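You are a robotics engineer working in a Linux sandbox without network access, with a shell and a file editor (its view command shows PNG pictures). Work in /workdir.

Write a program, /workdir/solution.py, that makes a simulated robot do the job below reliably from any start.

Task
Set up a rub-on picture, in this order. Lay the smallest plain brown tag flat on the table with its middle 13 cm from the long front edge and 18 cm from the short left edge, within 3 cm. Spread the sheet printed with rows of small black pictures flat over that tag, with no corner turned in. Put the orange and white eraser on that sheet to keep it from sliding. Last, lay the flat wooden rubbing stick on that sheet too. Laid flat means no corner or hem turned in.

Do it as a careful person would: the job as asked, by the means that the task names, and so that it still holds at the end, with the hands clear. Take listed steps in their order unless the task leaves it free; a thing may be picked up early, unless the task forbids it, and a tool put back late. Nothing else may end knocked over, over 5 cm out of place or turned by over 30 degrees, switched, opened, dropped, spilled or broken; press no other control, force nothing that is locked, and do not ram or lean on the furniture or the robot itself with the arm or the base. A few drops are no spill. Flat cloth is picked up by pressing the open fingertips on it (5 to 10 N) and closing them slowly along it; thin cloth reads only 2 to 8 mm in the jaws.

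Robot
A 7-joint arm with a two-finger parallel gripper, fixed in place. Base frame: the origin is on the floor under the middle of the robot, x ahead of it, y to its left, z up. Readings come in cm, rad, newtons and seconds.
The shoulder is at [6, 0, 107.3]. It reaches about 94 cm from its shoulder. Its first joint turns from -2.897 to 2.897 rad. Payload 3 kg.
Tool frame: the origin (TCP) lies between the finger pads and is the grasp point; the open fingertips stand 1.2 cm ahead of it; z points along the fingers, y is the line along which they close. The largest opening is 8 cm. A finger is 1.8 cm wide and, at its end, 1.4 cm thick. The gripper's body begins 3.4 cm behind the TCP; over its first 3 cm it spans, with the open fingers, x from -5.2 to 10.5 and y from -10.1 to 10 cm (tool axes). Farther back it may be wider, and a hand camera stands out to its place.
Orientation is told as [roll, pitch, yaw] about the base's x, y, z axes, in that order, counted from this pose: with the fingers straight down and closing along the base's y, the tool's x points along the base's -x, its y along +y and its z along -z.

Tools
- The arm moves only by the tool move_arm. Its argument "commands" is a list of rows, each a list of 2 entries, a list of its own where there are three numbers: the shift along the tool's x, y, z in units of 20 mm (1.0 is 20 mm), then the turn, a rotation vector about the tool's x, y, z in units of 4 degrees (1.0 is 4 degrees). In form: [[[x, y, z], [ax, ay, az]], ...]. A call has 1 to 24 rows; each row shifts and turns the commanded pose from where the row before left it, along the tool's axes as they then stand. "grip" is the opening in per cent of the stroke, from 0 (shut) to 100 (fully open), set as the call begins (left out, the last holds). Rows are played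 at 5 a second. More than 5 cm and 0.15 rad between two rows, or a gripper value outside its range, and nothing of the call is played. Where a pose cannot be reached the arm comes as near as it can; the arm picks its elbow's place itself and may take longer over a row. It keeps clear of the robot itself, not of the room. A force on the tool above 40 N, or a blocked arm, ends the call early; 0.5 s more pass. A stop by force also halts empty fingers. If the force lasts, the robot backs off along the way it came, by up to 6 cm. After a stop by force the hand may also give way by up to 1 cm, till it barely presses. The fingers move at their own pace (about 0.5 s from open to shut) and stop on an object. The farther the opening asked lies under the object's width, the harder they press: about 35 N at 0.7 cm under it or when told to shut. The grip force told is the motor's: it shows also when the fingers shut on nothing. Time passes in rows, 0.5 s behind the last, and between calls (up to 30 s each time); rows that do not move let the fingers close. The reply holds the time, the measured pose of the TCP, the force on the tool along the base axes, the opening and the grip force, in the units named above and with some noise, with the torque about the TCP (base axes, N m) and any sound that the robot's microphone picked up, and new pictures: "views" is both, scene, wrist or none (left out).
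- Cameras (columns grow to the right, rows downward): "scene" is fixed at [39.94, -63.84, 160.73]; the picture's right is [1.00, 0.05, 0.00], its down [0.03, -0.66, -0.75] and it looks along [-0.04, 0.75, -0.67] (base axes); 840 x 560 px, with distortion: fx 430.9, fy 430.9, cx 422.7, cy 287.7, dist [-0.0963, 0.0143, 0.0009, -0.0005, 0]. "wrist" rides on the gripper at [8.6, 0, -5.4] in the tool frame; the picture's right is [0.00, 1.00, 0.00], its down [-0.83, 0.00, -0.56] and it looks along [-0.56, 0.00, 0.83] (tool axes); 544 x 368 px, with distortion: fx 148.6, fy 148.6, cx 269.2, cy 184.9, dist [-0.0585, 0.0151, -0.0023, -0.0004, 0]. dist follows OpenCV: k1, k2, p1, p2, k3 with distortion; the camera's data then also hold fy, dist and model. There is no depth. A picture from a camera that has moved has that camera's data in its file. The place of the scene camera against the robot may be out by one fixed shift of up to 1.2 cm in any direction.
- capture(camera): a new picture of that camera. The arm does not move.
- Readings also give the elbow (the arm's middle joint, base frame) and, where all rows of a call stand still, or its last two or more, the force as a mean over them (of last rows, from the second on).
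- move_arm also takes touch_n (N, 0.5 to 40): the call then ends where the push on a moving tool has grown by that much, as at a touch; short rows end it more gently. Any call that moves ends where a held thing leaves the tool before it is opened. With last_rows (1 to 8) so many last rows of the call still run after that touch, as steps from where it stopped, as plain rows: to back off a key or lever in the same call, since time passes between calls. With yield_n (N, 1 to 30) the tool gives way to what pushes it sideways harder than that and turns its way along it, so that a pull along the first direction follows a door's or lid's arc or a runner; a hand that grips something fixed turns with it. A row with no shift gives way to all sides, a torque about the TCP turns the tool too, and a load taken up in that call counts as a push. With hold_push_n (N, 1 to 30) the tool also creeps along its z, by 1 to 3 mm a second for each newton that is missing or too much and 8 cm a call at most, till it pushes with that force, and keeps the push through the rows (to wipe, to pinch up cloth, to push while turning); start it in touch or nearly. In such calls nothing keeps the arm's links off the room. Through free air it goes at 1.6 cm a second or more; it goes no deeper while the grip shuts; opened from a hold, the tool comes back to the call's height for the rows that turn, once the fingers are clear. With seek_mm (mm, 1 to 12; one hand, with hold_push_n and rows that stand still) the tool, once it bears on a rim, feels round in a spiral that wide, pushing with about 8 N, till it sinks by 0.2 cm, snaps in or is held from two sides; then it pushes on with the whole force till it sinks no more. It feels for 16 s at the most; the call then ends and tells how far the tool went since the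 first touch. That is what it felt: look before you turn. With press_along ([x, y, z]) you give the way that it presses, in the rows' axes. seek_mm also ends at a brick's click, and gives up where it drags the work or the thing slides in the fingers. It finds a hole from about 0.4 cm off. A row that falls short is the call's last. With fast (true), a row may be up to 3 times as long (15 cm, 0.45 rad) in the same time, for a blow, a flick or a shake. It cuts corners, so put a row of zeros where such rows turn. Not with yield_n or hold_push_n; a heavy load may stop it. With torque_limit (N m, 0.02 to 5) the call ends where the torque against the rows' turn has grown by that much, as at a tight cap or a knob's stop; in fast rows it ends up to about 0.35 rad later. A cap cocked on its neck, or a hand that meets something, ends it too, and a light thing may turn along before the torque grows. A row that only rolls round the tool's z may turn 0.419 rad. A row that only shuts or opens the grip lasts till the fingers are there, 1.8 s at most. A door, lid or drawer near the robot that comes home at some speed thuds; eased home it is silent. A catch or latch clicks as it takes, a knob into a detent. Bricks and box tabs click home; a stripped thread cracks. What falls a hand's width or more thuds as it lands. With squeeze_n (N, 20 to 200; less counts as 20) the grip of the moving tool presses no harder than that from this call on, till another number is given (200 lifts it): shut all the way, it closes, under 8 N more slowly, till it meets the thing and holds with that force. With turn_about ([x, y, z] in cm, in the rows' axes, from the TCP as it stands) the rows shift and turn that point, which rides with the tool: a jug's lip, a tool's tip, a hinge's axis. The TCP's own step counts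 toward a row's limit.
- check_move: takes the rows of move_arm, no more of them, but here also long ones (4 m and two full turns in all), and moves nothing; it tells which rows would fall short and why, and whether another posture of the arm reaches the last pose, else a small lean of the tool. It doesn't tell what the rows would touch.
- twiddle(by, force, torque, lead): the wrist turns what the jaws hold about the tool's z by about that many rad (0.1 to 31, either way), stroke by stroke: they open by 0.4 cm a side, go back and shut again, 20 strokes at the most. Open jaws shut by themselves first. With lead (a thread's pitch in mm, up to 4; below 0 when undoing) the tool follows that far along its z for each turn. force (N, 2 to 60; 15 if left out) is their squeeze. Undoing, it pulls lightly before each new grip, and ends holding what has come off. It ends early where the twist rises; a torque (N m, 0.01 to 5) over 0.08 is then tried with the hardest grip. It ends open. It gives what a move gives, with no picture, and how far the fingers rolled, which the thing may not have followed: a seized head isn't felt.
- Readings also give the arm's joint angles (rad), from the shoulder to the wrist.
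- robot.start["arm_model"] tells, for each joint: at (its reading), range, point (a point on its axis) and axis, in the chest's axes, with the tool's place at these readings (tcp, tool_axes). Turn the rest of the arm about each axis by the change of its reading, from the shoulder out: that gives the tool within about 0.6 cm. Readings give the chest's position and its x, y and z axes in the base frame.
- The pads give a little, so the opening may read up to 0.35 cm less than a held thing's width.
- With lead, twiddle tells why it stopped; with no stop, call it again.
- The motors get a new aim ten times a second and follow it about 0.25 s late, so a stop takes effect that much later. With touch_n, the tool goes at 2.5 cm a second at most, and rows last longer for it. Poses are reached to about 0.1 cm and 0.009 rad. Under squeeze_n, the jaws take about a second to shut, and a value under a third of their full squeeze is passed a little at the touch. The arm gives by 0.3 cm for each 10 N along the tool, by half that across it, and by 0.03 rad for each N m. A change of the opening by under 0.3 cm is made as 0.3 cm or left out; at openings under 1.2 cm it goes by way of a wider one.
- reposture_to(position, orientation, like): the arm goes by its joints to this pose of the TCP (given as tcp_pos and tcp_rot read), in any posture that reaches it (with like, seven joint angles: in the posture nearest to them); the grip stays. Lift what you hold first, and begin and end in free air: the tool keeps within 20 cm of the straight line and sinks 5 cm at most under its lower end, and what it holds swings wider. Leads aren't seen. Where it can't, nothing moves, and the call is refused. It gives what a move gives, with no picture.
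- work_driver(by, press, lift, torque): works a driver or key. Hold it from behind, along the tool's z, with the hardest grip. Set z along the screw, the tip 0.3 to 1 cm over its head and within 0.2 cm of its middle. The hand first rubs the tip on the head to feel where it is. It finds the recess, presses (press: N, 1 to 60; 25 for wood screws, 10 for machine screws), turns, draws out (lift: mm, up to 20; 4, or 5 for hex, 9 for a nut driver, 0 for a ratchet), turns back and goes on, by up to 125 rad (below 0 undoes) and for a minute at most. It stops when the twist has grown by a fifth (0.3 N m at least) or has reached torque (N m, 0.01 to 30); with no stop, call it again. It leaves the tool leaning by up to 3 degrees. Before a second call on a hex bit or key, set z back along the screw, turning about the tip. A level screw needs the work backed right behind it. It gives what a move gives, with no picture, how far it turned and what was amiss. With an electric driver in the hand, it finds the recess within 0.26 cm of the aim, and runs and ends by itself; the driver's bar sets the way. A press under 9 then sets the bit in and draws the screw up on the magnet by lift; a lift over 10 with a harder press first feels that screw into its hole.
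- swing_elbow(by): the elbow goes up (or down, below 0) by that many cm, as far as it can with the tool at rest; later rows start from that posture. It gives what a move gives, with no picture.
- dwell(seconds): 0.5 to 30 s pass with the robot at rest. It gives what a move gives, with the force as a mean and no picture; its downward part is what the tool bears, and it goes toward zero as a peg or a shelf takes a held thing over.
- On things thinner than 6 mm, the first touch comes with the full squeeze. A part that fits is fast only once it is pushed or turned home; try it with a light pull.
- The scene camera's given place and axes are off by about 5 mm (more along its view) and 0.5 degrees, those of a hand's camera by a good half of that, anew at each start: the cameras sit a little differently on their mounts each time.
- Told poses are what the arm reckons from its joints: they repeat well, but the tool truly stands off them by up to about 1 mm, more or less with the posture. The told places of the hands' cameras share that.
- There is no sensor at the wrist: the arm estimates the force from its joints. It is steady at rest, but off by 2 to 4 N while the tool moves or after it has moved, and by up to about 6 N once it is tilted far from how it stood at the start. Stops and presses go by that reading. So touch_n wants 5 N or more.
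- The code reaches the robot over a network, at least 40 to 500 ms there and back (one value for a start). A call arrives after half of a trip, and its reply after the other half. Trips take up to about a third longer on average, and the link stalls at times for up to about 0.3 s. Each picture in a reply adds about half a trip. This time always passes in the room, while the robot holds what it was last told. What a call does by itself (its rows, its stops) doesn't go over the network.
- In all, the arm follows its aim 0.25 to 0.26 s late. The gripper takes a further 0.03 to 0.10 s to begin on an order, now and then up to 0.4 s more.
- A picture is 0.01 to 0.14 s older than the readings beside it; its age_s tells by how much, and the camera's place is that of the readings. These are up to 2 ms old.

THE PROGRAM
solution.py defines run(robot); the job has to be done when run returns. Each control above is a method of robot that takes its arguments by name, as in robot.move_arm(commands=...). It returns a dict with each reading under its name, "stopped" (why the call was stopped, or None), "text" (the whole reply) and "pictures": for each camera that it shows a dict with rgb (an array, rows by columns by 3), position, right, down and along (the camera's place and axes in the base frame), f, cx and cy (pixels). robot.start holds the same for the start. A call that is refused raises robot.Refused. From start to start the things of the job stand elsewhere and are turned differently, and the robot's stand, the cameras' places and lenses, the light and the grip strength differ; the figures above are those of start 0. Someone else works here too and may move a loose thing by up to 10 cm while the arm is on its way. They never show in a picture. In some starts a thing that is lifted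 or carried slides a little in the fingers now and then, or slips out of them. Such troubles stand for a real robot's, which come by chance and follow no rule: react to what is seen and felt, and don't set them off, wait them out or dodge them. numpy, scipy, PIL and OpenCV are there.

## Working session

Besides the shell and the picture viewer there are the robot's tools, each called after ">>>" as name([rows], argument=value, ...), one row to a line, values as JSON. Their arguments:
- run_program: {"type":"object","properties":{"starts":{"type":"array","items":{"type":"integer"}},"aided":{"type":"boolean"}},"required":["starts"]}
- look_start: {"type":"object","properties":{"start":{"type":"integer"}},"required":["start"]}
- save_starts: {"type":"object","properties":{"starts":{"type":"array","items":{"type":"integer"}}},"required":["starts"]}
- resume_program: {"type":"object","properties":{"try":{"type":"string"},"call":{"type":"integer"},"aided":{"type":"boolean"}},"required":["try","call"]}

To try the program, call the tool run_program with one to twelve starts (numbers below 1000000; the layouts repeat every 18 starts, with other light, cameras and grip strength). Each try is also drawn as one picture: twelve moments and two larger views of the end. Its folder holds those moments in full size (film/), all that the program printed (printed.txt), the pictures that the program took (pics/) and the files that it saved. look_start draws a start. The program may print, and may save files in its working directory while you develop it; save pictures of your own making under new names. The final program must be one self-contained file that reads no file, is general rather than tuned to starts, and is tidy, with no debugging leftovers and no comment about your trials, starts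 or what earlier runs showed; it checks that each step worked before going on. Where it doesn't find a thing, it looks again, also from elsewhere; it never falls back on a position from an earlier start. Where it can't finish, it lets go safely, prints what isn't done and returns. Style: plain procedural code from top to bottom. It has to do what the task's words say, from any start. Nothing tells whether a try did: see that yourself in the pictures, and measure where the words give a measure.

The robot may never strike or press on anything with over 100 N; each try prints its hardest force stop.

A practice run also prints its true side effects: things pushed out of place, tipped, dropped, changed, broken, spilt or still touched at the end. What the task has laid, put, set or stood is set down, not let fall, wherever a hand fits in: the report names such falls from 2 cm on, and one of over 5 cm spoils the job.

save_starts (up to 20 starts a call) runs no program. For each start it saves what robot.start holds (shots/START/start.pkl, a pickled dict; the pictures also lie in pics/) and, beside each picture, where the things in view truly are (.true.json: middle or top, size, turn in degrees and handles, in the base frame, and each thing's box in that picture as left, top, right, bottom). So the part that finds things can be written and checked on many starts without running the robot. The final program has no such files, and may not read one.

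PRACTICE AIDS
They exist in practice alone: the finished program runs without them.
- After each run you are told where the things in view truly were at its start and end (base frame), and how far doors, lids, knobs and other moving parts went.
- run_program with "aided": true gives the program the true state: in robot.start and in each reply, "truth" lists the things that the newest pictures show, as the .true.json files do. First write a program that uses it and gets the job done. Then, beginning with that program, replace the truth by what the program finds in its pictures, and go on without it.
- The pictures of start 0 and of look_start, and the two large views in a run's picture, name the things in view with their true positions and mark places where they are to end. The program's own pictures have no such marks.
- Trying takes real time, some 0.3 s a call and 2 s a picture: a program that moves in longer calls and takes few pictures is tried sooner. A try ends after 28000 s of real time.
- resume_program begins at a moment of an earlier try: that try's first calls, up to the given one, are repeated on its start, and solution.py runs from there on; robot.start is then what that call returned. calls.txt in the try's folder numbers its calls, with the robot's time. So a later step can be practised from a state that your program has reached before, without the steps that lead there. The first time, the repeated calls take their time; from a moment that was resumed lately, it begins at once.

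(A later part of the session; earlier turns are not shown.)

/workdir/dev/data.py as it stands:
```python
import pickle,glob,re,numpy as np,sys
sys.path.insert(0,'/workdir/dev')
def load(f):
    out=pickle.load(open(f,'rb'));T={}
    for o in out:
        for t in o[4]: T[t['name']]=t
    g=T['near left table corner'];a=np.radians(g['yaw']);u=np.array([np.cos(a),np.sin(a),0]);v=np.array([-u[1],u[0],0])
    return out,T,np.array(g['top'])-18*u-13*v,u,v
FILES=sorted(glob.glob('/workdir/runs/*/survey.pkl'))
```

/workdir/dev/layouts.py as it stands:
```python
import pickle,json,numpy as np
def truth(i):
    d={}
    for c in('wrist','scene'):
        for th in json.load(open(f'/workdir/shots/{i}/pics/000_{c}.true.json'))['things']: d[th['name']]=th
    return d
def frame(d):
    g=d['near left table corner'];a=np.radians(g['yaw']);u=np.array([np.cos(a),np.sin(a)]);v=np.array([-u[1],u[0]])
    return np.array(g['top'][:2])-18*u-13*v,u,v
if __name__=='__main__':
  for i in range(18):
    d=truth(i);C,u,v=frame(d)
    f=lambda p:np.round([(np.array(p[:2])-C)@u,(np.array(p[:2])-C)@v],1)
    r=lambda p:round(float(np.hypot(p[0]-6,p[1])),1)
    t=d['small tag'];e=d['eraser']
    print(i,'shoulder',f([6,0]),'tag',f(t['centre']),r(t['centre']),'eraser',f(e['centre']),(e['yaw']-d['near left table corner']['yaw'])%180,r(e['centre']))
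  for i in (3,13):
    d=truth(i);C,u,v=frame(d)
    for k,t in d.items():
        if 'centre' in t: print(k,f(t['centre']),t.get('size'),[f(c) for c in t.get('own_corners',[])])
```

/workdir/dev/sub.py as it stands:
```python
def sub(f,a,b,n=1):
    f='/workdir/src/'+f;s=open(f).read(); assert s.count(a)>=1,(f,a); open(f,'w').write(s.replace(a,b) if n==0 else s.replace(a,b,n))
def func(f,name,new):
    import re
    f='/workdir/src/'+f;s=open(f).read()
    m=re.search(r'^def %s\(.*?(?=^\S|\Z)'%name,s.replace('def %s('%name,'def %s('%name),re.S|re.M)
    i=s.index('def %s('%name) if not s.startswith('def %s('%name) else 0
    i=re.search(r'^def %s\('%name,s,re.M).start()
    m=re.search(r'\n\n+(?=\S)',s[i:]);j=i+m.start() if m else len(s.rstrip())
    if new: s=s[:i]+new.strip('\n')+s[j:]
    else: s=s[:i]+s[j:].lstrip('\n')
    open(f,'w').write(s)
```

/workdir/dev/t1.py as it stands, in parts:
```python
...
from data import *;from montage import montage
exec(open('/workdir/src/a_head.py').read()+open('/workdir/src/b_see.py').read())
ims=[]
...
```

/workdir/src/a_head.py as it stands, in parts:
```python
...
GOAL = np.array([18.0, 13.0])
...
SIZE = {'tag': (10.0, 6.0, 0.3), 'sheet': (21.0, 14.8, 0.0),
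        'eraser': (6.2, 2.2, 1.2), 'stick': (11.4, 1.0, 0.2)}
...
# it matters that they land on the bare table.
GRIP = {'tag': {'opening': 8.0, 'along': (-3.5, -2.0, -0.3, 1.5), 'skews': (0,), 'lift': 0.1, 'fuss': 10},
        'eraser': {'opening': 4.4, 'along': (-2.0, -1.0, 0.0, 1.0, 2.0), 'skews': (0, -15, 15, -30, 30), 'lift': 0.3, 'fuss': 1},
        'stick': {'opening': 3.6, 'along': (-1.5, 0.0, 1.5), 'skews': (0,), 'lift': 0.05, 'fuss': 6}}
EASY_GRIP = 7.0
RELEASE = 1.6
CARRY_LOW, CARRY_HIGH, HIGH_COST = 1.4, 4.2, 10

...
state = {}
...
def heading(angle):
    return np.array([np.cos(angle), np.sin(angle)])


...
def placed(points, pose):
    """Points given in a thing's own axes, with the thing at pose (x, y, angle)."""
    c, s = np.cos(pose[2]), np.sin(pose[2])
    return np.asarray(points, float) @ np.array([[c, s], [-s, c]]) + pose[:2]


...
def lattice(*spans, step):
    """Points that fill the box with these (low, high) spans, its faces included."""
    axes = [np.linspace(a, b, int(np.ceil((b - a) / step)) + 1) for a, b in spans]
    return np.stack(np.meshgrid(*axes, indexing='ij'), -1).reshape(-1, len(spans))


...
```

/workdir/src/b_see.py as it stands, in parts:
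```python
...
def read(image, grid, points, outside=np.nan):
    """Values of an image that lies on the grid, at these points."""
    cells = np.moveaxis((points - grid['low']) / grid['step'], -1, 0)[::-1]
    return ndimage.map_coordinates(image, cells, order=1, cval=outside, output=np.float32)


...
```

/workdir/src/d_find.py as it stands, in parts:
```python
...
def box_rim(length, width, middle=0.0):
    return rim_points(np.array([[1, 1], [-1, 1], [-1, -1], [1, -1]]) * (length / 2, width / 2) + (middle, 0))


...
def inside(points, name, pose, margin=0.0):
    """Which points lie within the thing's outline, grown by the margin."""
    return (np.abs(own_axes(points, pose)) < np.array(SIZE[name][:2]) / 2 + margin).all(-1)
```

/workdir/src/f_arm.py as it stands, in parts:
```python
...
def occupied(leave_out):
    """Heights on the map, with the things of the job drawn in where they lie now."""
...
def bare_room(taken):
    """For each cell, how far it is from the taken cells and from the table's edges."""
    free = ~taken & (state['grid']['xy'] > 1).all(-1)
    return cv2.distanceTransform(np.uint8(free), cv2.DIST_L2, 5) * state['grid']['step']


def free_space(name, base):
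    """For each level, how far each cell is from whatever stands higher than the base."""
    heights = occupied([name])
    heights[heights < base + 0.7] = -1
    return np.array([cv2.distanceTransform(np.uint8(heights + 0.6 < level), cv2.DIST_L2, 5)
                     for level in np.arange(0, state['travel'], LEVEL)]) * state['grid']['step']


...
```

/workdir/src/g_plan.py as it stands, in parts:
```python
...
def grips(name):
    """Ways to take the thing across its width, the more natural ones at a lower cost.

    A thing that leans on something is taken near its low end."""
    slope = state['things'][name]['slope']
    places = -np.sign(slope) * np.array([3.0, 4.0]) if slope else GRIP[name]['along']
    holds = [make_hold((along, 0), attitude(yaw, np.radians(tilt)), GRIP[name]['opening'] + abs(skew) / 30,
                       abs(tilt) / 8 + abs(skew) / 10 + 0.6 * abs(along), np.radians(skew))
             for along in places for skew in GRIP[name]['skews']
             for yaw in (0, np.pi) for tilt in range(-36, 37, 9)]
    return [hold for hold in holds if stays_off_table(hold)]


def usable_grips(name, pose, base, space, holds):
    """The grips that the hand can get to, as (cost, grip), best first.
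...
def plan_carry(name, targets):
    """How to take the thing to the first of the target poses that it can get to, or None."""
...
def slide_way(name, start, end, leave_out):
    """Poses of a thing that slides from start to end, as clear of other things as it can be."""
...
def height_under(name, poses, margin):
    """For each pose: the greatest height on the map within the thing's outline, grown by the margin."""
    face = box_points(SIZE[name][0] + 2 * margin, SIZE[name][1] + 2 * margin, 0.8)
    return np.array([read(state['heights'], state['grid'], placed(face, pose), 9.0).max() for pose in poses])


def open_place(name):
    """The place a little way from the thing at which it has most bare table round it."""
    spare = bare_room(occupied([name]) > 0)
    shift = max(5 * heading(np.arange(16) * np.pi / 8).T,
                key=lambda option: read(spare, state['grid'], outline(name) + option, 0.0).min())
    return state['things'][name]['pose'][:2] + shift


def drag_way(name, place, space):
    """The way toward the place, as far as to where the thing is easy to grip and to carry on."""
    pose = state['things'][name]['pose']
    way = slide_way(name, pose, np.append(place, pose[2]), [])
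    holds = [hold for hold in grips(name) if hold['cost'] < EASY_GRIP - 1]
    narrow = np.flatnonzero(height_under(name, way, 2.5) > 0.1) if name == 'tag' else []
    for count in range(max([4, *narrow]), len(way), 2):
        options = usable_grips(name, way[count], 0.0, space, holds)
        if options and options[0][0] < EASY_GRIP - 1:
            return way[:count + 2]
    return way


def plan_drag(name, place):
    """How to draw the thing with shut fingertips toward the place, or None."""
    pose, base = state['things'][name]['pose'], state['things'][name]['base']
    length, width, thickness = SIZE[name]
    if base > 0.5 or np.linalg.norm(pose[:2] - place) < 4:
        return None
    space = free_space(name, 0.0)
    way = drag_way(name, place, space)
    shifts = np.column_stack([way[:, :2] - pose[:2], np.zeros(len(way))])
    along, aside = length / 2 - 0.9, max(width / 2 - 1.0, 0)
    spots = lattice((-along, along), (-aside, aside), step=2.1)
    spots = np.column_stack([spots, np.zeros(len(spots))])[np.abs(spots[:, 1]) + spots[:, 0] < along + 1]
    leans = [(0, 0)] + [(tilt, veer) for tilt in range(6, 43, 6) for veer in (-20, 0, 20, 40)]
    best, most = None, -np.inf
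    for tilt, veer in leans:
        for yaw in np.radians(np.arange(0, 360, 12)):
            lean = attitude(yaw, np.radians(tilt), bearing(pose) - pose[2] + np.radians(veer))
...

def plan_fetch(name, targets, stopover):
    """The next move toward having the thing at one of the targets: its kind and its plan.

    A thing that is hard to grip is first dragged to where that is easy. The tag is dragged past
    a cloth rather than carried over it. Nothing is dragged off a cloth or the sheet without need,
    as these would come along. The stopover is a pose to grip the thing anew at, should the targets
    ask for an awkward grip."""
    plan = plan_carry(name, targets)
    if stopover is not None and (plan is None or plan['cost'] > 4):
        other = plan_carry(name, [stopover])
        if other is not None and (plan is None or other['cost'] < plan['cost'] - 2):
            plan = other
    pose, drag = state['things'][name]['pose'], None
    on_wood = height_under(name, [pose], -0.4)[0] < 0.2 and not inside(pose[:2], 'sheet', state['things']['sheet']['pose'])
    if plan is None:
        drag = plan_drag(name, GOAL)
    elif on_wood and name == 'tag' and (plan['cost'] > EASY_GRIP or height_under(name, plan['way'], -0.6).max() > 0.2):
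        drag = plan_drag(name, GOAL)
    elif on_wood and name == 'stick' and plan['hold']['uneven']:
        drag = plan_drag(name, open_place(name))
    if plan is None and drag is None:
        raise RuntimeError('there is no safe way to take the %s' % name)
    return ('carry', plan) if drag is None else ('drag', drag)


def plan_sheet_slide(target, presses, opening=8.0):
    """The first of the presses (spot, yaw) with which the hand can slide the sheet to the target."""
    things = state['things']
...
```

```bash
cd /workdir && awk '/STAGED stick/{p=1} p{print; n++} n>42{exit}' runs/019_start2/log.txt | cut -c1-125 | grep -v -E "note<fly|see eraser|see sheet|see tag"; for s in 14 10; do echo == $s; awk '/STAGE stick/{p=1} p' runs/019_start$s/log.txt | grep -E "PLAN|MISHAP|STAGE|staging|SHEET|see sheet" | cut -c1-120 | uniq; done
```

```text
STAGED stick
STATE 152
  #154 note<rest t364.9 p[29.09, 7.33, 23.05] yaw291 tilt30 F[0.3, -0.8, -0.6] w8.00/0 q1 1.62 q7 -2.71  
    see stick (27.1 13.1 123) b0.0 s0.78 truth (27.2 13.1 124)
PLAN stick drag c0.0 off[-1.  0.] yaw123 tilt0 skew0 from (27.1 13.1 123) to (32.1 13.1 123)
  #156 note<move t373.8 p[27.67, 12.36, 9.37] yaw123 tilt0 F[0.8, 0.1, 0.2] w0.00/22 q1 1.18 q7 -0.13  
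  #157 note<rest t374.8 p[27.67, 12.33, 9.39] yaw123 tilt0 F[0.8, 0.2, 0.0] w0.00/22 q1 1.18 q7 -0.13  
    see stick (27.1 13.2 123) b0.0 s0.67 truth (27.2 13.1 124)
  #158 note<move t376.3 p[27.68, 12.25, 4.21] yaw123 tilt0 F[0.6, 0.6, 0.5] w0.00/22 q1 1.17 q7 -0.13  
  #159 note<rest t377.4 p[27.69, 12.26, 4.22] yaw123 tilt0 F[0.5, 0.7, 0.3] w0.00/22 q1 1.17 q7 -0.13  
    see stick (28.3 11.3 123) b0.0 s0.56 truth (27.2 13.1 124)
MISHAP the stick has moved
STATE 159
  #160 note<move t379.9 p[27.59, 12.27, 23.03] yaw123 tilt0 F[-0.4, -0.3, -1.2] w0.00/21 q1 1.21 q7 -0.13  
  #162 note<rest t386.0 p[29.36, 7.41, 23.05] yaw291 tilt30 F[0.1, 1.0, -0.1] w7.96/0 q1 1.63 q7 -2.69  
    see stick (27.1 13.2 124) b0.0 s0.74 truth (27.2 13.1 124)
PLAN stick drag c0.0 off[-1.  0.] yaw124 tilt0 skew0 from (27.1 13.2 124) to (32.1 13.2 124)
  #164 note<move t394.9 p[27.55, 12.45, 9.42] yaw124 tilt0 F[0.7, 0.4, 0.0] w0.00/23 q1 1.19 q7 -0.13  
  #165 note<rest t396.0 p[27.55, 12.43, 9.4] yaw124 tilt0 F[0.7, 0.4, -0.3] w0.00/23 q1 1.19 q7 -0.13  
    see stick (27.7 12.3 122) b0.0 s0.66 truth (27.2 13.1 124)
  #166 note<move t397.4 p[27.73, 12.31, 4.19] yaw124 tilt0 F[0.1, 1.2, -0.2] w0.00/22 q1 1.18 q7 -0.13  
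  #167 note<rest t398.5 p[27.72, 12.32, 4.2] yaw124 tilt0 F[0.1, 1.2, -0.7] w0.00/22 q1 1.18 q7 -0.13  
    see stick (28.3 11.3 123) b0.0 s0.57 truth (27.2 13.1 124)
MISHAP the stick has moved
STATE 167
  #168 note<move t401.0 p[27.71, 12.23, 23.02] yaw124 tilt0 F[-0.2, 0.0, -0.5] w0.00/22 q1 1.21 q7 -0.13  
  #170 note<rest t406.9 p[29.35, 7.44, 23.07] yaw291 tilt30 F[0.5, 0.6, -0.1] w7.96/0 q1 1.64 q7 -2.68  
    see stick (27.1 13.2 124) b0.0 s0.77 truth (27.2 13.1 124)
PLAN stick drag c0.0 off[-1.  0.] yaw124 tilt0 skew0 from (27.1 13.2 124) to (32.1 13.2 124)
== 14
STAGE stick
staging to [27.41538121 13.62337333  1.61733974]
    see sheet (18.4 13.7 89) b0.0 s0.95 truth (18.5 13.8 89)
    see sheet (18.5 13.7 90) b0.0 s1.01 truth (18.5 13.8 89)
STAGED stick
    see sheet (18.5 13.7 90) b0.0 s1.01 truth (18.5 13.8 89)
PLAN stick drag c0.0 off[-1.  0.] yaw92 tilt0 skew0 from (27.6 13.6 92) to (32.6 13.6 92)
    see sheet (18.5 13.7 90) b0.0 s1.01 truth (18.5 13.8 89)
PLAN stick carry c0.0 off[0. 0.] yaw94 tilt0 skew0 from (31.4 14.7 94) to (21.8 13.6 90)
    see sheet (18.5 13.7 90) b0.0 s1.01 truth (18.5 13.8 89)
== 10
STAGE stick
staging to [25.79093806 11.16016879  1.98096811]
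    see sheet (17.1 12.8 79) b0.0 s0.96 truth (17.0 12.9 79)
STAGED stick
    see sheet (17.1 12.8 79) b0.0 s0.96 truth (17.0 12.9 79)
PLAN stick drag c0.0 off[-1.  0.] yaw112 tilt0 skew0 from (25.8 11.0 112) to (30.8 11.0 112)
    see sheet (17.1 12.8 79) b0.0 s0.96 truth (17.0 12.9 79)
PLAN stick carry c0.0 off[0. 0.] yaw129 tilt0 skew0 from (28.8 11.3 129) to (21.3 12.0 79)
    see sheet (17.0 12.8 79) b0.0 s0.95 truth (17.0 12.9 79)
```

```bash
cd /workdir && cat dev/t12.py; cat dev/common.py | head -60; grep -h -B1 "has moved" runs/01[2-9]_*/log.txt | grep "see" | cut -c1-100 | uniq | head -20
```

```text
exec(open('/workdir/dev/t11.py').read().split("if __name__")[0])
def free(name,pose,margin=0.0):
    H=occupied([name]);g=state['grid']
    pts=placed(box_points(*SIZE[name][:2],0.5),pose)
    return (pts>0.3).all() and read(H,g,pts,1.0).max()<=(0.35 if ONFLAT else 0.0)
def tag_sim():
    s='';T=np.array([18,13,0.])
    for k in range(8):
        pose=state['things']['tag']['pose']
        if np.allclose(pose,T): return s
        half=np.append(GOAL, pose[2] + wrap(T[2] - pose[2]) / 2)
        try: kind,plan=plan_fetch('tag',[T],half)
        except RuntimeError: return s+' FAIL'
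        w=plan['way'];y,l=yaw_and_lean(*hand_at(plan['hold'],pose,0))
        s+=' | %s y%.0f t%.0f'%(kind,np.degrees(y),np.degrees(np.linalg.norm(l)))+(' c%.1f%s to %.0f'%(plan['cost'],' OVER' if height_under('tag',w,-.6).max()>.2 else '',np.degrees(w[-1,2])) if kind=='carry' else ' %s'%w[-1,:2])
        state['things']['tag']['pose']=np.append(w[-1,:2],wrap(w[-1,2]))
    return s+' LOOP'
ONFLAT=int(sys.argv[2]);rng=np.random.default_rng(int(sys.argv[1]))
setup_map(FILES[5])
if sys.argv[3]=='all':
  for i in range(18):
    setup(i);print(i,state['things']['tag']['pose'][:2],tag_sim(),flush=True)
else:
  for n in range(int(sys.argv[3])):
    i=rng.integers(18);setup(i);p0=state['things']['tag']['pose']
    for _ in range(100):
        p=p0+np.append(rng.uniform(3,10)*heading(rng.uniform(0,6.28)),rng.uniform(-.4,.4))
        if free('tag',p) and (not ONFLAT or height_under('tag',[p],0)[0]>0.1): break
    state['things']['tag']['pose']=p
    print(i,p[:2],int(np.degrees(p[2])),tag_sim(),flush=True)
import sys,time,glob;sys.path.insert(0,'/workdir/dev')
from data import *;from montage import montage
import warnings
for _f in sorted(glob.glob('/workdir/src/[a-z]_*.py')): exec(compile(open(_f).read(),_f,'exec'))
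def views_of(f,close=False):
    out,T,C,u,v=load(f);a=np.arctan2(u[1],u[0])
    if close: out=pickle.load(open(f.replace('survey','close'),'rb'))
    V=[make_view(o[0],o[1],o[2],o[3]) for o in out]
    for w,o in zip(V,out):
        move_view(w,C,a);w['rgb']=o[0]['rgb'];w['truth']=poses({t['name']:t for t in o[4]},C,a);w['name']=o[-1]
    return V,poses(T,C,a)
def poses(T,C,a):
    P={};f=lambda p:(turned(-a)@(np.array(p)-C))
    for k,n,off in(('tag','small tag',90),('eraser','eraser',0),('stick','wooden rubbing stick',0)):
        if n in T: P[k]=np.append(f(T[n]['centre'])[:2],np.radians(T[n]['yaw']+off)-a)
    s=T.get('rub-on transfer sheet')
    if s:
        oc=np.array([f(c) for c in s['own_corners']]);e=oc[3]-oc[0]+oc[2]-oc[1];P['sheet']=np.append(oc.mean(0)[:2],angle_of(e))
    return P
def show(im,gain=1):
    im=np.nan_to_num(im,nan=-3)+np.array([5.0,.23,.34]);L,a,b=np.moveaxis(im,-1,0)
    g=L-(a-b)/3;out=np.dstack([g-b,g,g+a])
    return np.uint8(np.clip(np.exp(out)-4,0,255))[::-1].copy()
def grey(im,lo,hi):
    return cv2.cvtColor(np.uint8(np.clip((np.nan_to_num(im,nan=lo)-lo)/(hi-lo),0,1)*255)[::-1].copy(),cv2.COLOR_GRAY2BGR)
import os
def calibrated(f):
    V,P=views_of(f);cf=f.replace('survey.pkl','cal.npy')
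    if not os.path.exists(cf): np.save(cf,mount_error(V,make_grid((1,1),(76,72),0.2)))
    e=np.load(cf)
    W=views_of(f,True)[0] if os.path.exists(f.replace('survey','close')) else []
    for w in V+W: remount(w,e);move_view(w,e[6]*UP,0)
    return V,W,P
NAMES={'eraser':'eraser','wooden rubbing stick':'stick','rub-on transfer sheet':'sheet','small tag':'tag'}
    see stick (57.6 21.1 -175) b0 s1.02 truth (54.3 20.7 5)
    see stick (57.7 21.1 -175) b0 s1.01 truth (54.3 20.7 5)
    see stick (57.7 21.1 5) b0 s1.01 truth (54.3 20.7 5)
    see stick (57.7 21.1 5) b0 s1.02 truth (54.3 20.7 5)
    see tag (20.3 49.2 88) b0.0 s1.07 truth (20.2 49.1 89)
    see stick (48.1 5.4 71) b0.0 s1.04 truth (48.1 5.5 72)
    see tag (20.8 48.3 101) b0.0 s0.97 truth (20.2 48.7 101)
    see tag (7.8 21.7 33) b0.0 s1.06 truth (7.6 21.8 32)
    see tag (20.5 5.3 18) b0.0 s1.20 truth (20.4 5.3 18)
    see stick (28.3 11.3 123) b0.0 s0.56 truth (27.2 13.1 124)
    see stick (28.3 11.3 123) b0.0 s0.57 truth (27.2 13.1 124)
    see stick (28.3 11.5 122) b0.0 s0.57 truth (27.2 13.1 124)
    see stick (28.3 11.4 122) b0.0 s0.59 truth (27.2 13.1 124)
    see stick (28.3 11.4 123) b0.0 s0.57 truth (27.2 13.1 124)
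    see stick (28.2 11.5 122) b0.0 s0.58 truth (27.2 13.1 124)
    see stick (28.3 11.4 123) b0.0 s0.59 truth (27.2 13.1 124)
    see stick (28.2 11.5 121) b0.0 s0.58 truth (27.2 13.1 124)
    see stick (28.2 11.5 123) b0.0 s0.58 truth (27.2 13.1 124)
    see stick (28.4 11.3 122) b0.0 s0.57 truth (27.2 13.1 124)
    see stick (28.3 11.4 123) b0.0 s0.58 truth (27.2 13.1 124)
```

```bash
cd /workdir && cat > /tmp/e6.py <<'EOF'
import sys
sys.path.insert(0,'/workdir/dev')
from sub import *
func('g_plan.py','drag_way','''
def gaps_along(name, way):
    """For each pose on the way: the least gap between the thing and the others or an edge."""
    spare = bare_room(occupied([name]) > 0)
    return np.array([read(spare, state['grid'], placed(box_rim(*SIZE[name][:2]), pose), 0.0).min() for pose in way])


def drag_way(name, place, space, past_narrows):
    """The way toward the place, as far as to where the thing is easy to grip.

    It ends before the thing would brush against another. With past_narrows it has to lead
    through the narrow part as well, else it is empty."""
    pose = state['things'][name]['pose']
    way = slide_way(name, pose, np.append(place, pose[2]), [])
    gaps = gaps_along(name, way)
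    end = np.argmax(np.append(gaps, -1) < min(DRAG_GAP, gaps[0] - 0.2))
    narrow = np.flatnonzero(height_under(name, way, 2.5) > 0.1) if past_narrows else []
    first = max([4, *narrow])
    holds = [hold for hold in grips(name) if hold['cost'] < EASY_GRIP - 1]
    for count in range(first, end, 2):
        options = usable_grips(name, way[count], 0.0, space, holds)
        if options and options[0][0] < EASY_GRIP - 1:
            return way[:min(count + 2, end)]
    return way[:end if end > first or not past_narrows else 0]
''')
func('g_plan.py','open_place','''
def open_place(name):
    """The place a little way from the thing at which it has most bare table round it."""
    poses = [state['things'][name]['pose'] + np.append(5 * heading(angle), 0) for angle in np.arange(16) * np.pi / 8]
    return poses[np.argmax(gaps_along(name, poses))][:2]
''')
sub('a_head.py',"EASY_GRIP = 7.0\n","EASY_GRIP = 7.0\nDRAG_GAP = 1.0\n")
sub('g_plan.py',"def plan_drag(name, place):","def plan_drag(name, place, past_narrows=False):")
sub('g_plan.py',"way = drag_way(name, place, space)\n","way = drag_way(name, place, space, past_narrows)\n    if len(way) < 3:\n        return None\n")
sub('g_plan.py',"""    if plan is None:
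        drag = plan_drag(name, GOAL)
""","""    if plan is None:
        drag = plan_drag(name, GOAL, name == 'tag') or plan_drag(name, GOAL)
""")
sub('g_plan.py',"""max() > 0.2):
        drag = plan_drag(name, GOAL)
""","""max() > 0.2):
        drag = plan_drag(name, GOAL, True)
""")
EOF
python /tmp/e6.py; sed -i 's/rng.uniform(-.4,.4)/rng.uniform(-.8,.8)/' dev/t12.py; sed -i "s/else ' %s'%w\[-1,:2\])/else ' %s g%.1f\/%.1f'%(w[-1,:2],gaps_along('tag',w)[0],gaps_along('tag',w).min()))/" dev/t12.py; cat dev/t11.py | head -40; nproc; (timeout 550 python dev/t12.py 0 0 all)
```

```text
exec(open('/workdir/dev/common.py').read())
import layouts
np.set_printoptions(precision=1,suppress=True,linewidth=220)
def setup_map(f):
    V,W,P=calibrated(f);g=make_grid(*MAPPED,.4);H=map_table(V,g)
    for k in P: H[inside(g['xy'],k,P[k],1.0)]=0
    m=np.linalg.norm(g['xy']-P['stick'][:2],axis=-1)<6;H[m]=3
    state.update(grid=g,heights=H,travel=23)
def setup(i):
    d=layouts.truth(i);C,u,v=layouts.frame(d);a=angle_of(u);P=poses(d,np.append(C,90),a)
    state['shoulder']=turned(-a)@(np.array([6,0,107.3])-np.append(C,90))
    state['things']={k:{'pose':P[k],'base':3. if k=='stick' else 0.,'slope':0.} for k in P}
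def hs(h,pose):
    p,R=hand_at(h,pose,0);y,l=yaw_and_lean(p,R);return 'off %s yaw %.0f tilt %.0f'%(h['offset'][:2],np.degrees(y),np.degrees(np.linalg.norm(l)))
def tag_sim():
    s=''
    for k in range(4):
        t=time.time();pose=state['things']['tag']['pose'];T=np.array([18,13,0.])
        pl=plan_carry('tag',[T])
        if pl is None or pl['cost']>EASY_GRIP:
            dr=plan_drag("tag")
            if dr is not None:
                s+=' | drag(%s) %s -> %s %.1fs'%(pl and round(pl['cost'],1),hs(dr['hold'],pose),dr['way'][-1][:2],time.time()-t);state['things']['tag']['pose']=dr['way'][-1];continue
        if pl is None: return s+' FAIL'
        w=pl['way'];k=np.argmax(w[:,2]==w[-1,2])
        return s+' | grip c%.1f %s h%.1f turn at %s n%d %.1fs'%(pl['cost'],hs(pl['hold'],pose),w[0,3],w[k,:2],len(w),time.time()-t)
    return s+' FAIL'
if __name__=='__main__':
  setup_map(FILES[5])
  for i in range(18):
    setup(i);print(i,state['things']['tag']['pose'][:2],tag_sim(),flush=True)
    for n,x in(('eraser',20.6),('stick',14.7)):
        pose=state['things'][n]['pose'];pl=plan_carry(n,[np.array([x,13,a]) for a in sorted((np.pi/2,-np.pi/2),key=lambda a:abs(wrap(a-pose[2])))])
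        if pl is None: print('     ',n,'FAIL')
        elif n=='eraser' or i<2: w=pl['way'];print('     ',n,'c%.1f'%pl['cost'],hs(pl['hold'],pose),w[0,3],w[np.argmax(w[:,2]==w[-1,2]),:2],len(w))
        state['things'][n]['pose']=np.array([x,13,np.pi/2])

        if n=='stick' and i==0: print(w[::2])
2
0 [10.2 26.6]  | carry y90 t0 c0.3 to 45 | carry y225 t0 c0.2 to 0
1 [15.6 45.4]  | drag y174 t6 [14.6 22.4] g0.5/0.5 | carry y270 t0 c0.2 to 0
2 [ 9.7 26.2]  | carry y90 t0 c0.2 to 45 | carry y225 t0 c0.2 to 0
3 [16.8 52.5]  | drag y150 t24 [14.8 22.5] g6.8/1.8 | carry y270 t0 c0.2 to 0
4 [15.2 43.8]  | drag y162 t18 [14.6 21.8] g0.6/0.6 | carry y270 t0 c0.2 to 0
5 [15.6 49.3]  | drag y162 t24 [14.6 22.3] g3.8/1.6 | carry y270 t0 c0.2 to 0
6 [13.9 33.6]  | drag y126 t0 [14.9 21.6] g1.9/1.7 | carry y270 t0 c0.2 to 0
7 [16.1 50. ]  | drag y198 t18 [15.1 22. ] g4.4/1.6 | carry y270 t0 c0.2 to 0
8 [14.6 29.7]  | carry y270 t0 c1.2 to 0
9 [14.  48.5]  | drag y174 t6 [15.  22.5] g3.8/1.6 | carry y270 t0 c0.2 to 0
10 [16.3 24.9]  | carry y270 t0 c0.2 to 0
11 [14.5 46.5]  | drag y162 t24 [14.6 22.5] g2.0/1.7 | carry y270 t0 c0.2 to 0
12 [14.9 39. ]  | drag y174 t6 [14.9 22. ] g0.9/0.9 | carry y270 t0 c0.2 to 0
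13 [ 9.8 27. ]  | carry y90 t0 c1.2 to 45 | carry y225 t0 c0.2 to 0
14 [13.1 42.5]  | drag y162 t24 [14.2 22.5] g2.0/1.7 | carry y270 t0 c0.2 to 0
15 [16.1 48.4]  | drag y186 t12 [14.2 22.4] g2.8/1.4 | carry y270 t0 c0.2 to 0
16 [14.6 56. ]  | drag y294 t30 [14.6 51. ] g5.4/5.4 | drag y174 t24 [14.6 22. ] g5.7/1.8 | carry y270 t0 c0.2 to 0
17 [13.5 42.6]  | drag y162 t24 [14.6 22.6] g2.3/1.9 | carry y270 t0 c0.2 to 0
```

```bash
cd /workdir && (OMP_NUM_THREADS=1 timeout 560 python dev/t12.py 1 0 70 > /tmp/n1.txt 2>&1 & OMP_NUM_THREADS=1 timeout 560 python dev/t12.py 2 0 70 > /tmp/n2.txt 2>&1; wait); cat /tmp/n1.txt /tmp/n2.txt > /tmp/n.txt; wc -l /tmp/n.txt; echo FAIL; grep -E "FAIL|LOOP" /tmp/n.txt | sort -n | cut -c1-150; echo OVER; grep -c OVER /tmp/n.txt; grep OVER /tmp/n.txt | sort -n | cut -c1-130 | head -30
```

```text
140 /tmp/n.txt
FAIL
3 [17.6 61.8] 59  FAIL
5 [13.4 46.7] 48  | drag y168 t24 [13.4 40.7] g5.4/1.1 FAIL
6 [13.8 42.1] 51  FAIL
7 [10.  53.2] 128  | drag y296 t30 [13.7 45.2] g3.7/2.2 | drag y176 t12 [12.8 43.2] g2.2/1.2 FAIL
11 [11.5 47.9] 106  FAIL
11 [13.  50.5] 119  | drag y300 t36 [13.  47.5] g6.8/4.2 | drag y144 t24 [13.  44.5] g4.2/1.7 FAIL
11 [14.3 50.6] 58  FAIL
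12 [ 9.4 47.1] 105  FAIL
12 [10.1 46.3] 77  FAIL
12 [13.5 46.4] 109  | drag y169 t24 [13.5 44.4] g2.6/1.0 FAIL
12 [14. 42.] 45  FAIL
12 [16.5 47.9] 59  | drag y143 t24 [14.2 40.9] g3.0/1.4 FAIL
14 [ 5.3 47.7] 91  FAIL
14 [ 8.9 50.7] 52  FAIL
14 [ 9.4 50.3] 70  FAIL
14 [10.1 44.4] 55  FAIL
14 [10.6 48.1] 48  FAIL
14 [10.7 48.7] 80  FAIL
14 [12.  49.2] 58  FAIL
14 [12.2 48.7] 44  FAIL
14 [12.7 49.1] 80  FAIL
14 [14.2 45.4] 45  FAIL
15 [11.9 47.1] 131  | drag y191 t18 [12.9 43.1] g4.9/1.2 FAIL
15 [13.2 44.9] 117  FAIL
16 [ 9.4 54.2] 129  | drag y297 t36 [13.4 46.2] g3.1/3.1 | drag y189 t24 [12.7 43.2] g3.1/1.3 FAIL
16 [10.9 56.5] 102  FAIL
17 [10.5 44.9] 56  FAIL
17 [11.5 46.6] 93  FAIL
17 [11.6 39.8] 125  FAIL
17 [18.9 50.5] 90  | drag y295 t30 [16.9 48.5] g4.8/2.8 FAIL
17 [20.5 48.5] 62  FAIL
OVER
40
1 [10.1 52.3] 130  | carry y131 t18 c2.8 OVER to 65 | carry y245 t0 c0.2 to 0
1 [11.2 49. ] 110  | carry y291 t9 c1.3 OVER to 0
1 [12.5 48.1] 45  | carry y226 t0 c1.2 OVER to 0
1 [12.6 48. ] 75  | carry y255 t0 c0.2 OVER to 0
1 [13.9 52. ] 53  | carry y234 t18 c3.9 OVER to 0
1 [15.5 41.9] 48  | carry y228 t18 c8.1 OVER to 0
1 [19.7 53.3] 117  | carry y297 t9 c1.3 OVER to 0
3 [15.7 47.8] 65  | carry y246 t27 c4.4 OVER to 0
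3 [19.1 59.1] 48  | drag y301 t42 [17.1 51.1] g4.4/4.4 | drag y229 t24 [16.  44.1] g5.8/1.8 | carry y229 t18 c3.2 OVER to 0
3 [20.5 58.2] 69  | drag y285 t36 [15.5 50.2] g4.5/4.5 | carry y249 t27 c9.2 OVER to 0
3 [22.2 51.6] 59  | carry y240 t27 c5.5 OVER to 0
4 [14.1 48.5] 130  | drag y155 t24 [12.2 39.5] g4.4/1.0 | carry y131 t18 c18.1 OVER to 65 | carry y245 t0 c0.2 to 0
4 [23.6 46.8] 79  | carry y260 t18 c3.5 OVER to 0
5 [18.1 53.4] 126  | drag y294 t36 [15.1 48.4] g5.0/3.9 | carry y126 t18 c5.9 OVER to 63 | carry y243 t0 c0.2 to 0
6 [10.9 42.4] 130  | drag y179 t24 [12.2 39.4] g2.5/1.0 | carry y131 t18 c17.8 OVER to 65 | carry y245 t0 c0.2 to 0
7 [ 9.9 46.9] 56  | drag y200 t18 [13.9 40.9] g3.8/1.3 | carry y236 t0 c13.3 OVER to 0
7 [10.4 42.4] 52  | drag y185 t12 [13.3 40.4] g0.5/0.5 | carry y233 t9 c15.1 OVER to 0
7 [17.6 57.4] 130  | drag y298 t36 [15.6 50.4] g3.5/3.5 | carry y130 t18 c4.3 OVER to 65 | carry y245 t0 c0.2 to 0
7 [20.  49.6] 44  | drag y152 t18 [13.5 40.6] g2.8/1.1 | carry y224 t9 c14.0 OVER to 0
7 [23.2 51.7] 52  | carry y233 t27 c5.5 OVER to 0
9 [13.7 55.9] 69  | carry y249 t36 c5.4 OVER to 0
9 [17.2 56.5] 51  | carry y232 t36 c8.8 OVER to 0
9 [17.3 49.6] 63  | carry y244 t0 c0.2 OVER to 0
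11 [18.  47.8] 134  | drag y158 t24 [12.1 39.8] g1.5/1.1 | carry y134 t18 c18.1 OVER to 67 | carry y247 t0 c0.2 to 0
11 [18.9 48.1] 87  | carry y267 t27 c7.4 OVER to 0
11 [19.1 49.6] 99  | carry y279 t27 c6.4 OVER to 0
12 [14.1 49. ] 121  | carry y302 t36 c8.8 OVER to 0
15 [10.8 45.7] 132  | drag y181 t24 [12.1 39.7] g4.4/1.1 | carry y133 t18 c18.1 OVER to 66 | carry y246 t0 c0.2 to 0
15 [15.1 41.3] 61  | carry y241 t0 c10.9 OVER to 0
15 [15.7 53.2] 70  | carry y251 t27 c4.6 OVER to 0
```

```bash
cd /workdir && cat > /tmp/e7.py <<'EOF'
import sys
sys.path.insert(0,'/workdir/dev')
from sub import *
func('g_plan.py','open_place','')
func('g_plan.py','drag_way','''
def clear_length(name, way):
    """How many poses of the way the thing gets through before it would brush against another."""
    gaps = gaps_along(name, way)
    return int(np.argmax(np.append(gaps, -1) < min(DRAG_GAP, gaps[0] - 0.2)))


def way_inward(name, past_narrows):
    """The clear part of the way toward the tag's spot, as far as to where a grip is easy.

    With past_narrows it is empty unless it also leads through the narrow part."""
    pose, space = state['things'][name]['pose'], free_space(name, 0.0)
    way = slide_way(name, pose, np.append(GOAL, pose[2]), [])
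    narrow = np.flatnonzero(height_under(name, way, 2.5) > 0.1) if past_narrows else []
    first, end = max([4, *narrow]), clear_length(name, way)
    holds = [hold for hold in grips(name) if hold['cost'] < EASY_GRIP - 1]
    for count in range(first, end, 2):
        options = usable_grips(name, way[count], 0.0, space, holds)
        if options and options[0][0] < EASY_GRIP - 1:
            return way[:min(count + 2, end)]
    return way[:end if end > first or not past_narrows else 0]


def way_aside(name, cost_now):
    """A short, straight, clear way to where the thing is easiest to grip; empty if that gains little."""
    pose, space, holds = state['things'][name]['pose'], free_space(name, 0.0), grips(name)
    best, least = [], cost_now
    for shift in lattice((-12, 12), (-12, 12), step=3.0):
        length = np.linalg.norm(shift)
        way = np.linspace(pose, pose + np.append(shift, 0), int(length) + 1)
        if 0 < length <= 12 and clear_length(name, way) == len(way):
            effort = 1 + 0.2 * length + max(4 - gaps_along(name, way[-1:])[0], 0)
            options = usable_grips(name, way[-1], 0.0, space, [hold for hold in holds if hold['cost'] + effort < least])
            if options and options[0][0] + effort < least:
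                best, least = way, options[0][0] + effort
    return best
''')
sub('g_plan.py','''def plan_drag(name, place, past_narrows=False):
    """How to draw the thing with shut fingertips toward the place, or None."""
    pose, base = state['things'][name]['pose'], state['things'][name]['base']
    length, width, thickness = SIZE[name]
    if base > 0.5 or np.linalg.norm(pose[:2] - place) < 4:
        return None
    space = free_space(name, 0.0)
    way = drag_way(name, place, space, past_narrows)
    if len(way) < 3:
        return None
''','''def plan_drag(name, way):
    """How to draw the thing along the way, or its first part, with shut fingertips; or None."""
    if len(way) < 3 or state['things'][name]['base'] > 0.5:
        return None
    length, width, thickness = SIZE[name]
    pose, space = way[0], free_space(name, 0.0)
''')
func('g_plan.py','plan_fetch','''
def plan_fetch(name, targets, stopover):
    """The next move toward having the thing at one of the targets: its kind and its plan.

    A thing that is hard to grip is first dragged to where that is easier. The tag is dragged past
    a cloth rather than carried over it. Nothing is dragged off a cloth or the sheet without need,
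    as these would come along. The stopover is a pose to grip the thing anew at, should the targets
    ask for an awkward grip."""
    plan = plan_carry(name, targets)
    if stopover is not None and (plan is None or plan['cost'] > 4):
        other = plan_carry(name, [stopover])
        if other is not None and (plan is None or other['cost'] < plan['cost'] - 2):
            plan = other
    pose, drag = state['things'][name]['pose'], None
    on_wood = height_under(name, [pose], -0.4)[0] < 0.2 and not inside(pose[:2], 'sheet', state['things']['sheet']['pose'])
    if plan is None:
        drag = (name == 'tag' and plan_drag(name, way_inward(name, True))
                or plan_drag(name, way_aside(name, np.inf)) or plan_drag(name, way_inward(name, False)))
    elif on_wood:
        if name == 'tag' and (plan['cost'] > EASY_GRIP or height_under(name, plan['way'], -0.6).max() > 0.2):
            drag = plan_drag(name, way_inward(name, True))
        if drag is None and name != 'eraser' and (plan['cost'] > EASY_GRIP or plan['hold']['uneven']):
            drag = plan_drag(name, way_aside(name, plan['cost']))
    if plan is None and drag is None:
        raise RuntimeError('there is no safe way to take the %s' % name)
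    return ('carry', plan) if drag is None else ('drag', drag)
''')
sub('a_head.py',"'along': (-3.5, -2.0, -0.3, 1.5), 'skews': (0,)","'along': (-3.5, -2.0, -0.3, 1.5), 'skews': (0, -20, 20)")
sub('g_plan.py',"GRIP[name]['opening'] + abs(skew) / 30,\n                       abs(tilt) / 8 + abs(skew) / 10","min(GRIP[name]['opening'] + abs(skew) / 30, 8.0),\n                       abs(tilt) / 8 + abs(skew) * SIZE[name][1] / 22")
EOF
python /tmp/e7.py; sed -i "s/' c%.1f%s to %.0f'%(plan\['cost'\],/' c%.1f s%.0f%s to %.0f'%(plan['cost'],np.degrees(plan['hold']['skew']),/" dev/t12.py; (OMP_NUM_THREADS=1 timeout 570 python dev/t12.py 1 0 70 > /tmp/n1.txt 2>&1 & OMP_NUM_THREADS=1 timeout 570 python dev/t12.py 2 0 70 > /tmp/n2.txt 2>&1; wait); cat /tmp/n1.txt /tmp/n2.txt > /tmp/n.txt; wc -l /tmp/n.txt; echo FAIL; grep -E "FAIL|LOOP|Error" /tmp/n.txt | sort -n | cut -c1-190; grep -c OVER /tmp/n.txt; echo HARD; grep -E " c(1[0-9]|2[0-9])\." /tmp/n.txt | sort -n | cut -c1-150
```

```text
140 /tmp/n.txt
FAIL
3 [17.6 61.8] 59  FAIL
11 [11.5 47.9] 106  FAIL
11 [14.3 50.6] 58  FAIL
12 [ 9.4 47.1] 105  FAIL
12 [10.1 46.3] 77  FAIL
12 [14. 42.] 45  FAIL
14 [ 5.3 47.7] 91  FAIL
14 [ 8.9 50.7] 52  FAIL
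14 [ 9.4 50.3] 70  FAIL
14 [10.1 44.4] 55  FAIL
14 [10.6 48.1] 48  FAIL
14 [10.7 48.7] 80  FAIL
14 [12.  49.2] 58  FAIL
14 [12.2 48.7] 44  FAIL
14 [12.7 49.1] 80  FAIL
14 [14.2 45.4] 45  FAIL
16 [10.9 56.5] 102  FAIL
17 [10.5 44.9] 56  FAIL
17 [11.3 39.9] 122  | drag y158 t24 [13.  44.9] g1.2/1.2 FAIL
17 [11.5 46.6] 93  FAIL
17 [20.5 48.5] 62  FAIL
54
HARD
6 [13.8 42.1] 51  | drag y219 t18 [16.8 45.1] g2.2/1.7 | carry y251 t27 c11.4 s20 OVER to 0
11 [18.  47.8] 134  | carry y294 t36 c13.7 s-20 OVER to 0
12 [16.5 47.9] 59  | drag y299 t30 [19.5 47.9] g3.0/1.3 | carry y259 t36 c13.9 s20 OVER to 0
17 [11.6 39.8] 125  | carry y145 t18 c12.4 s20 OVER to 63 | carry y243 t0 c0.2 s0 to 0
```

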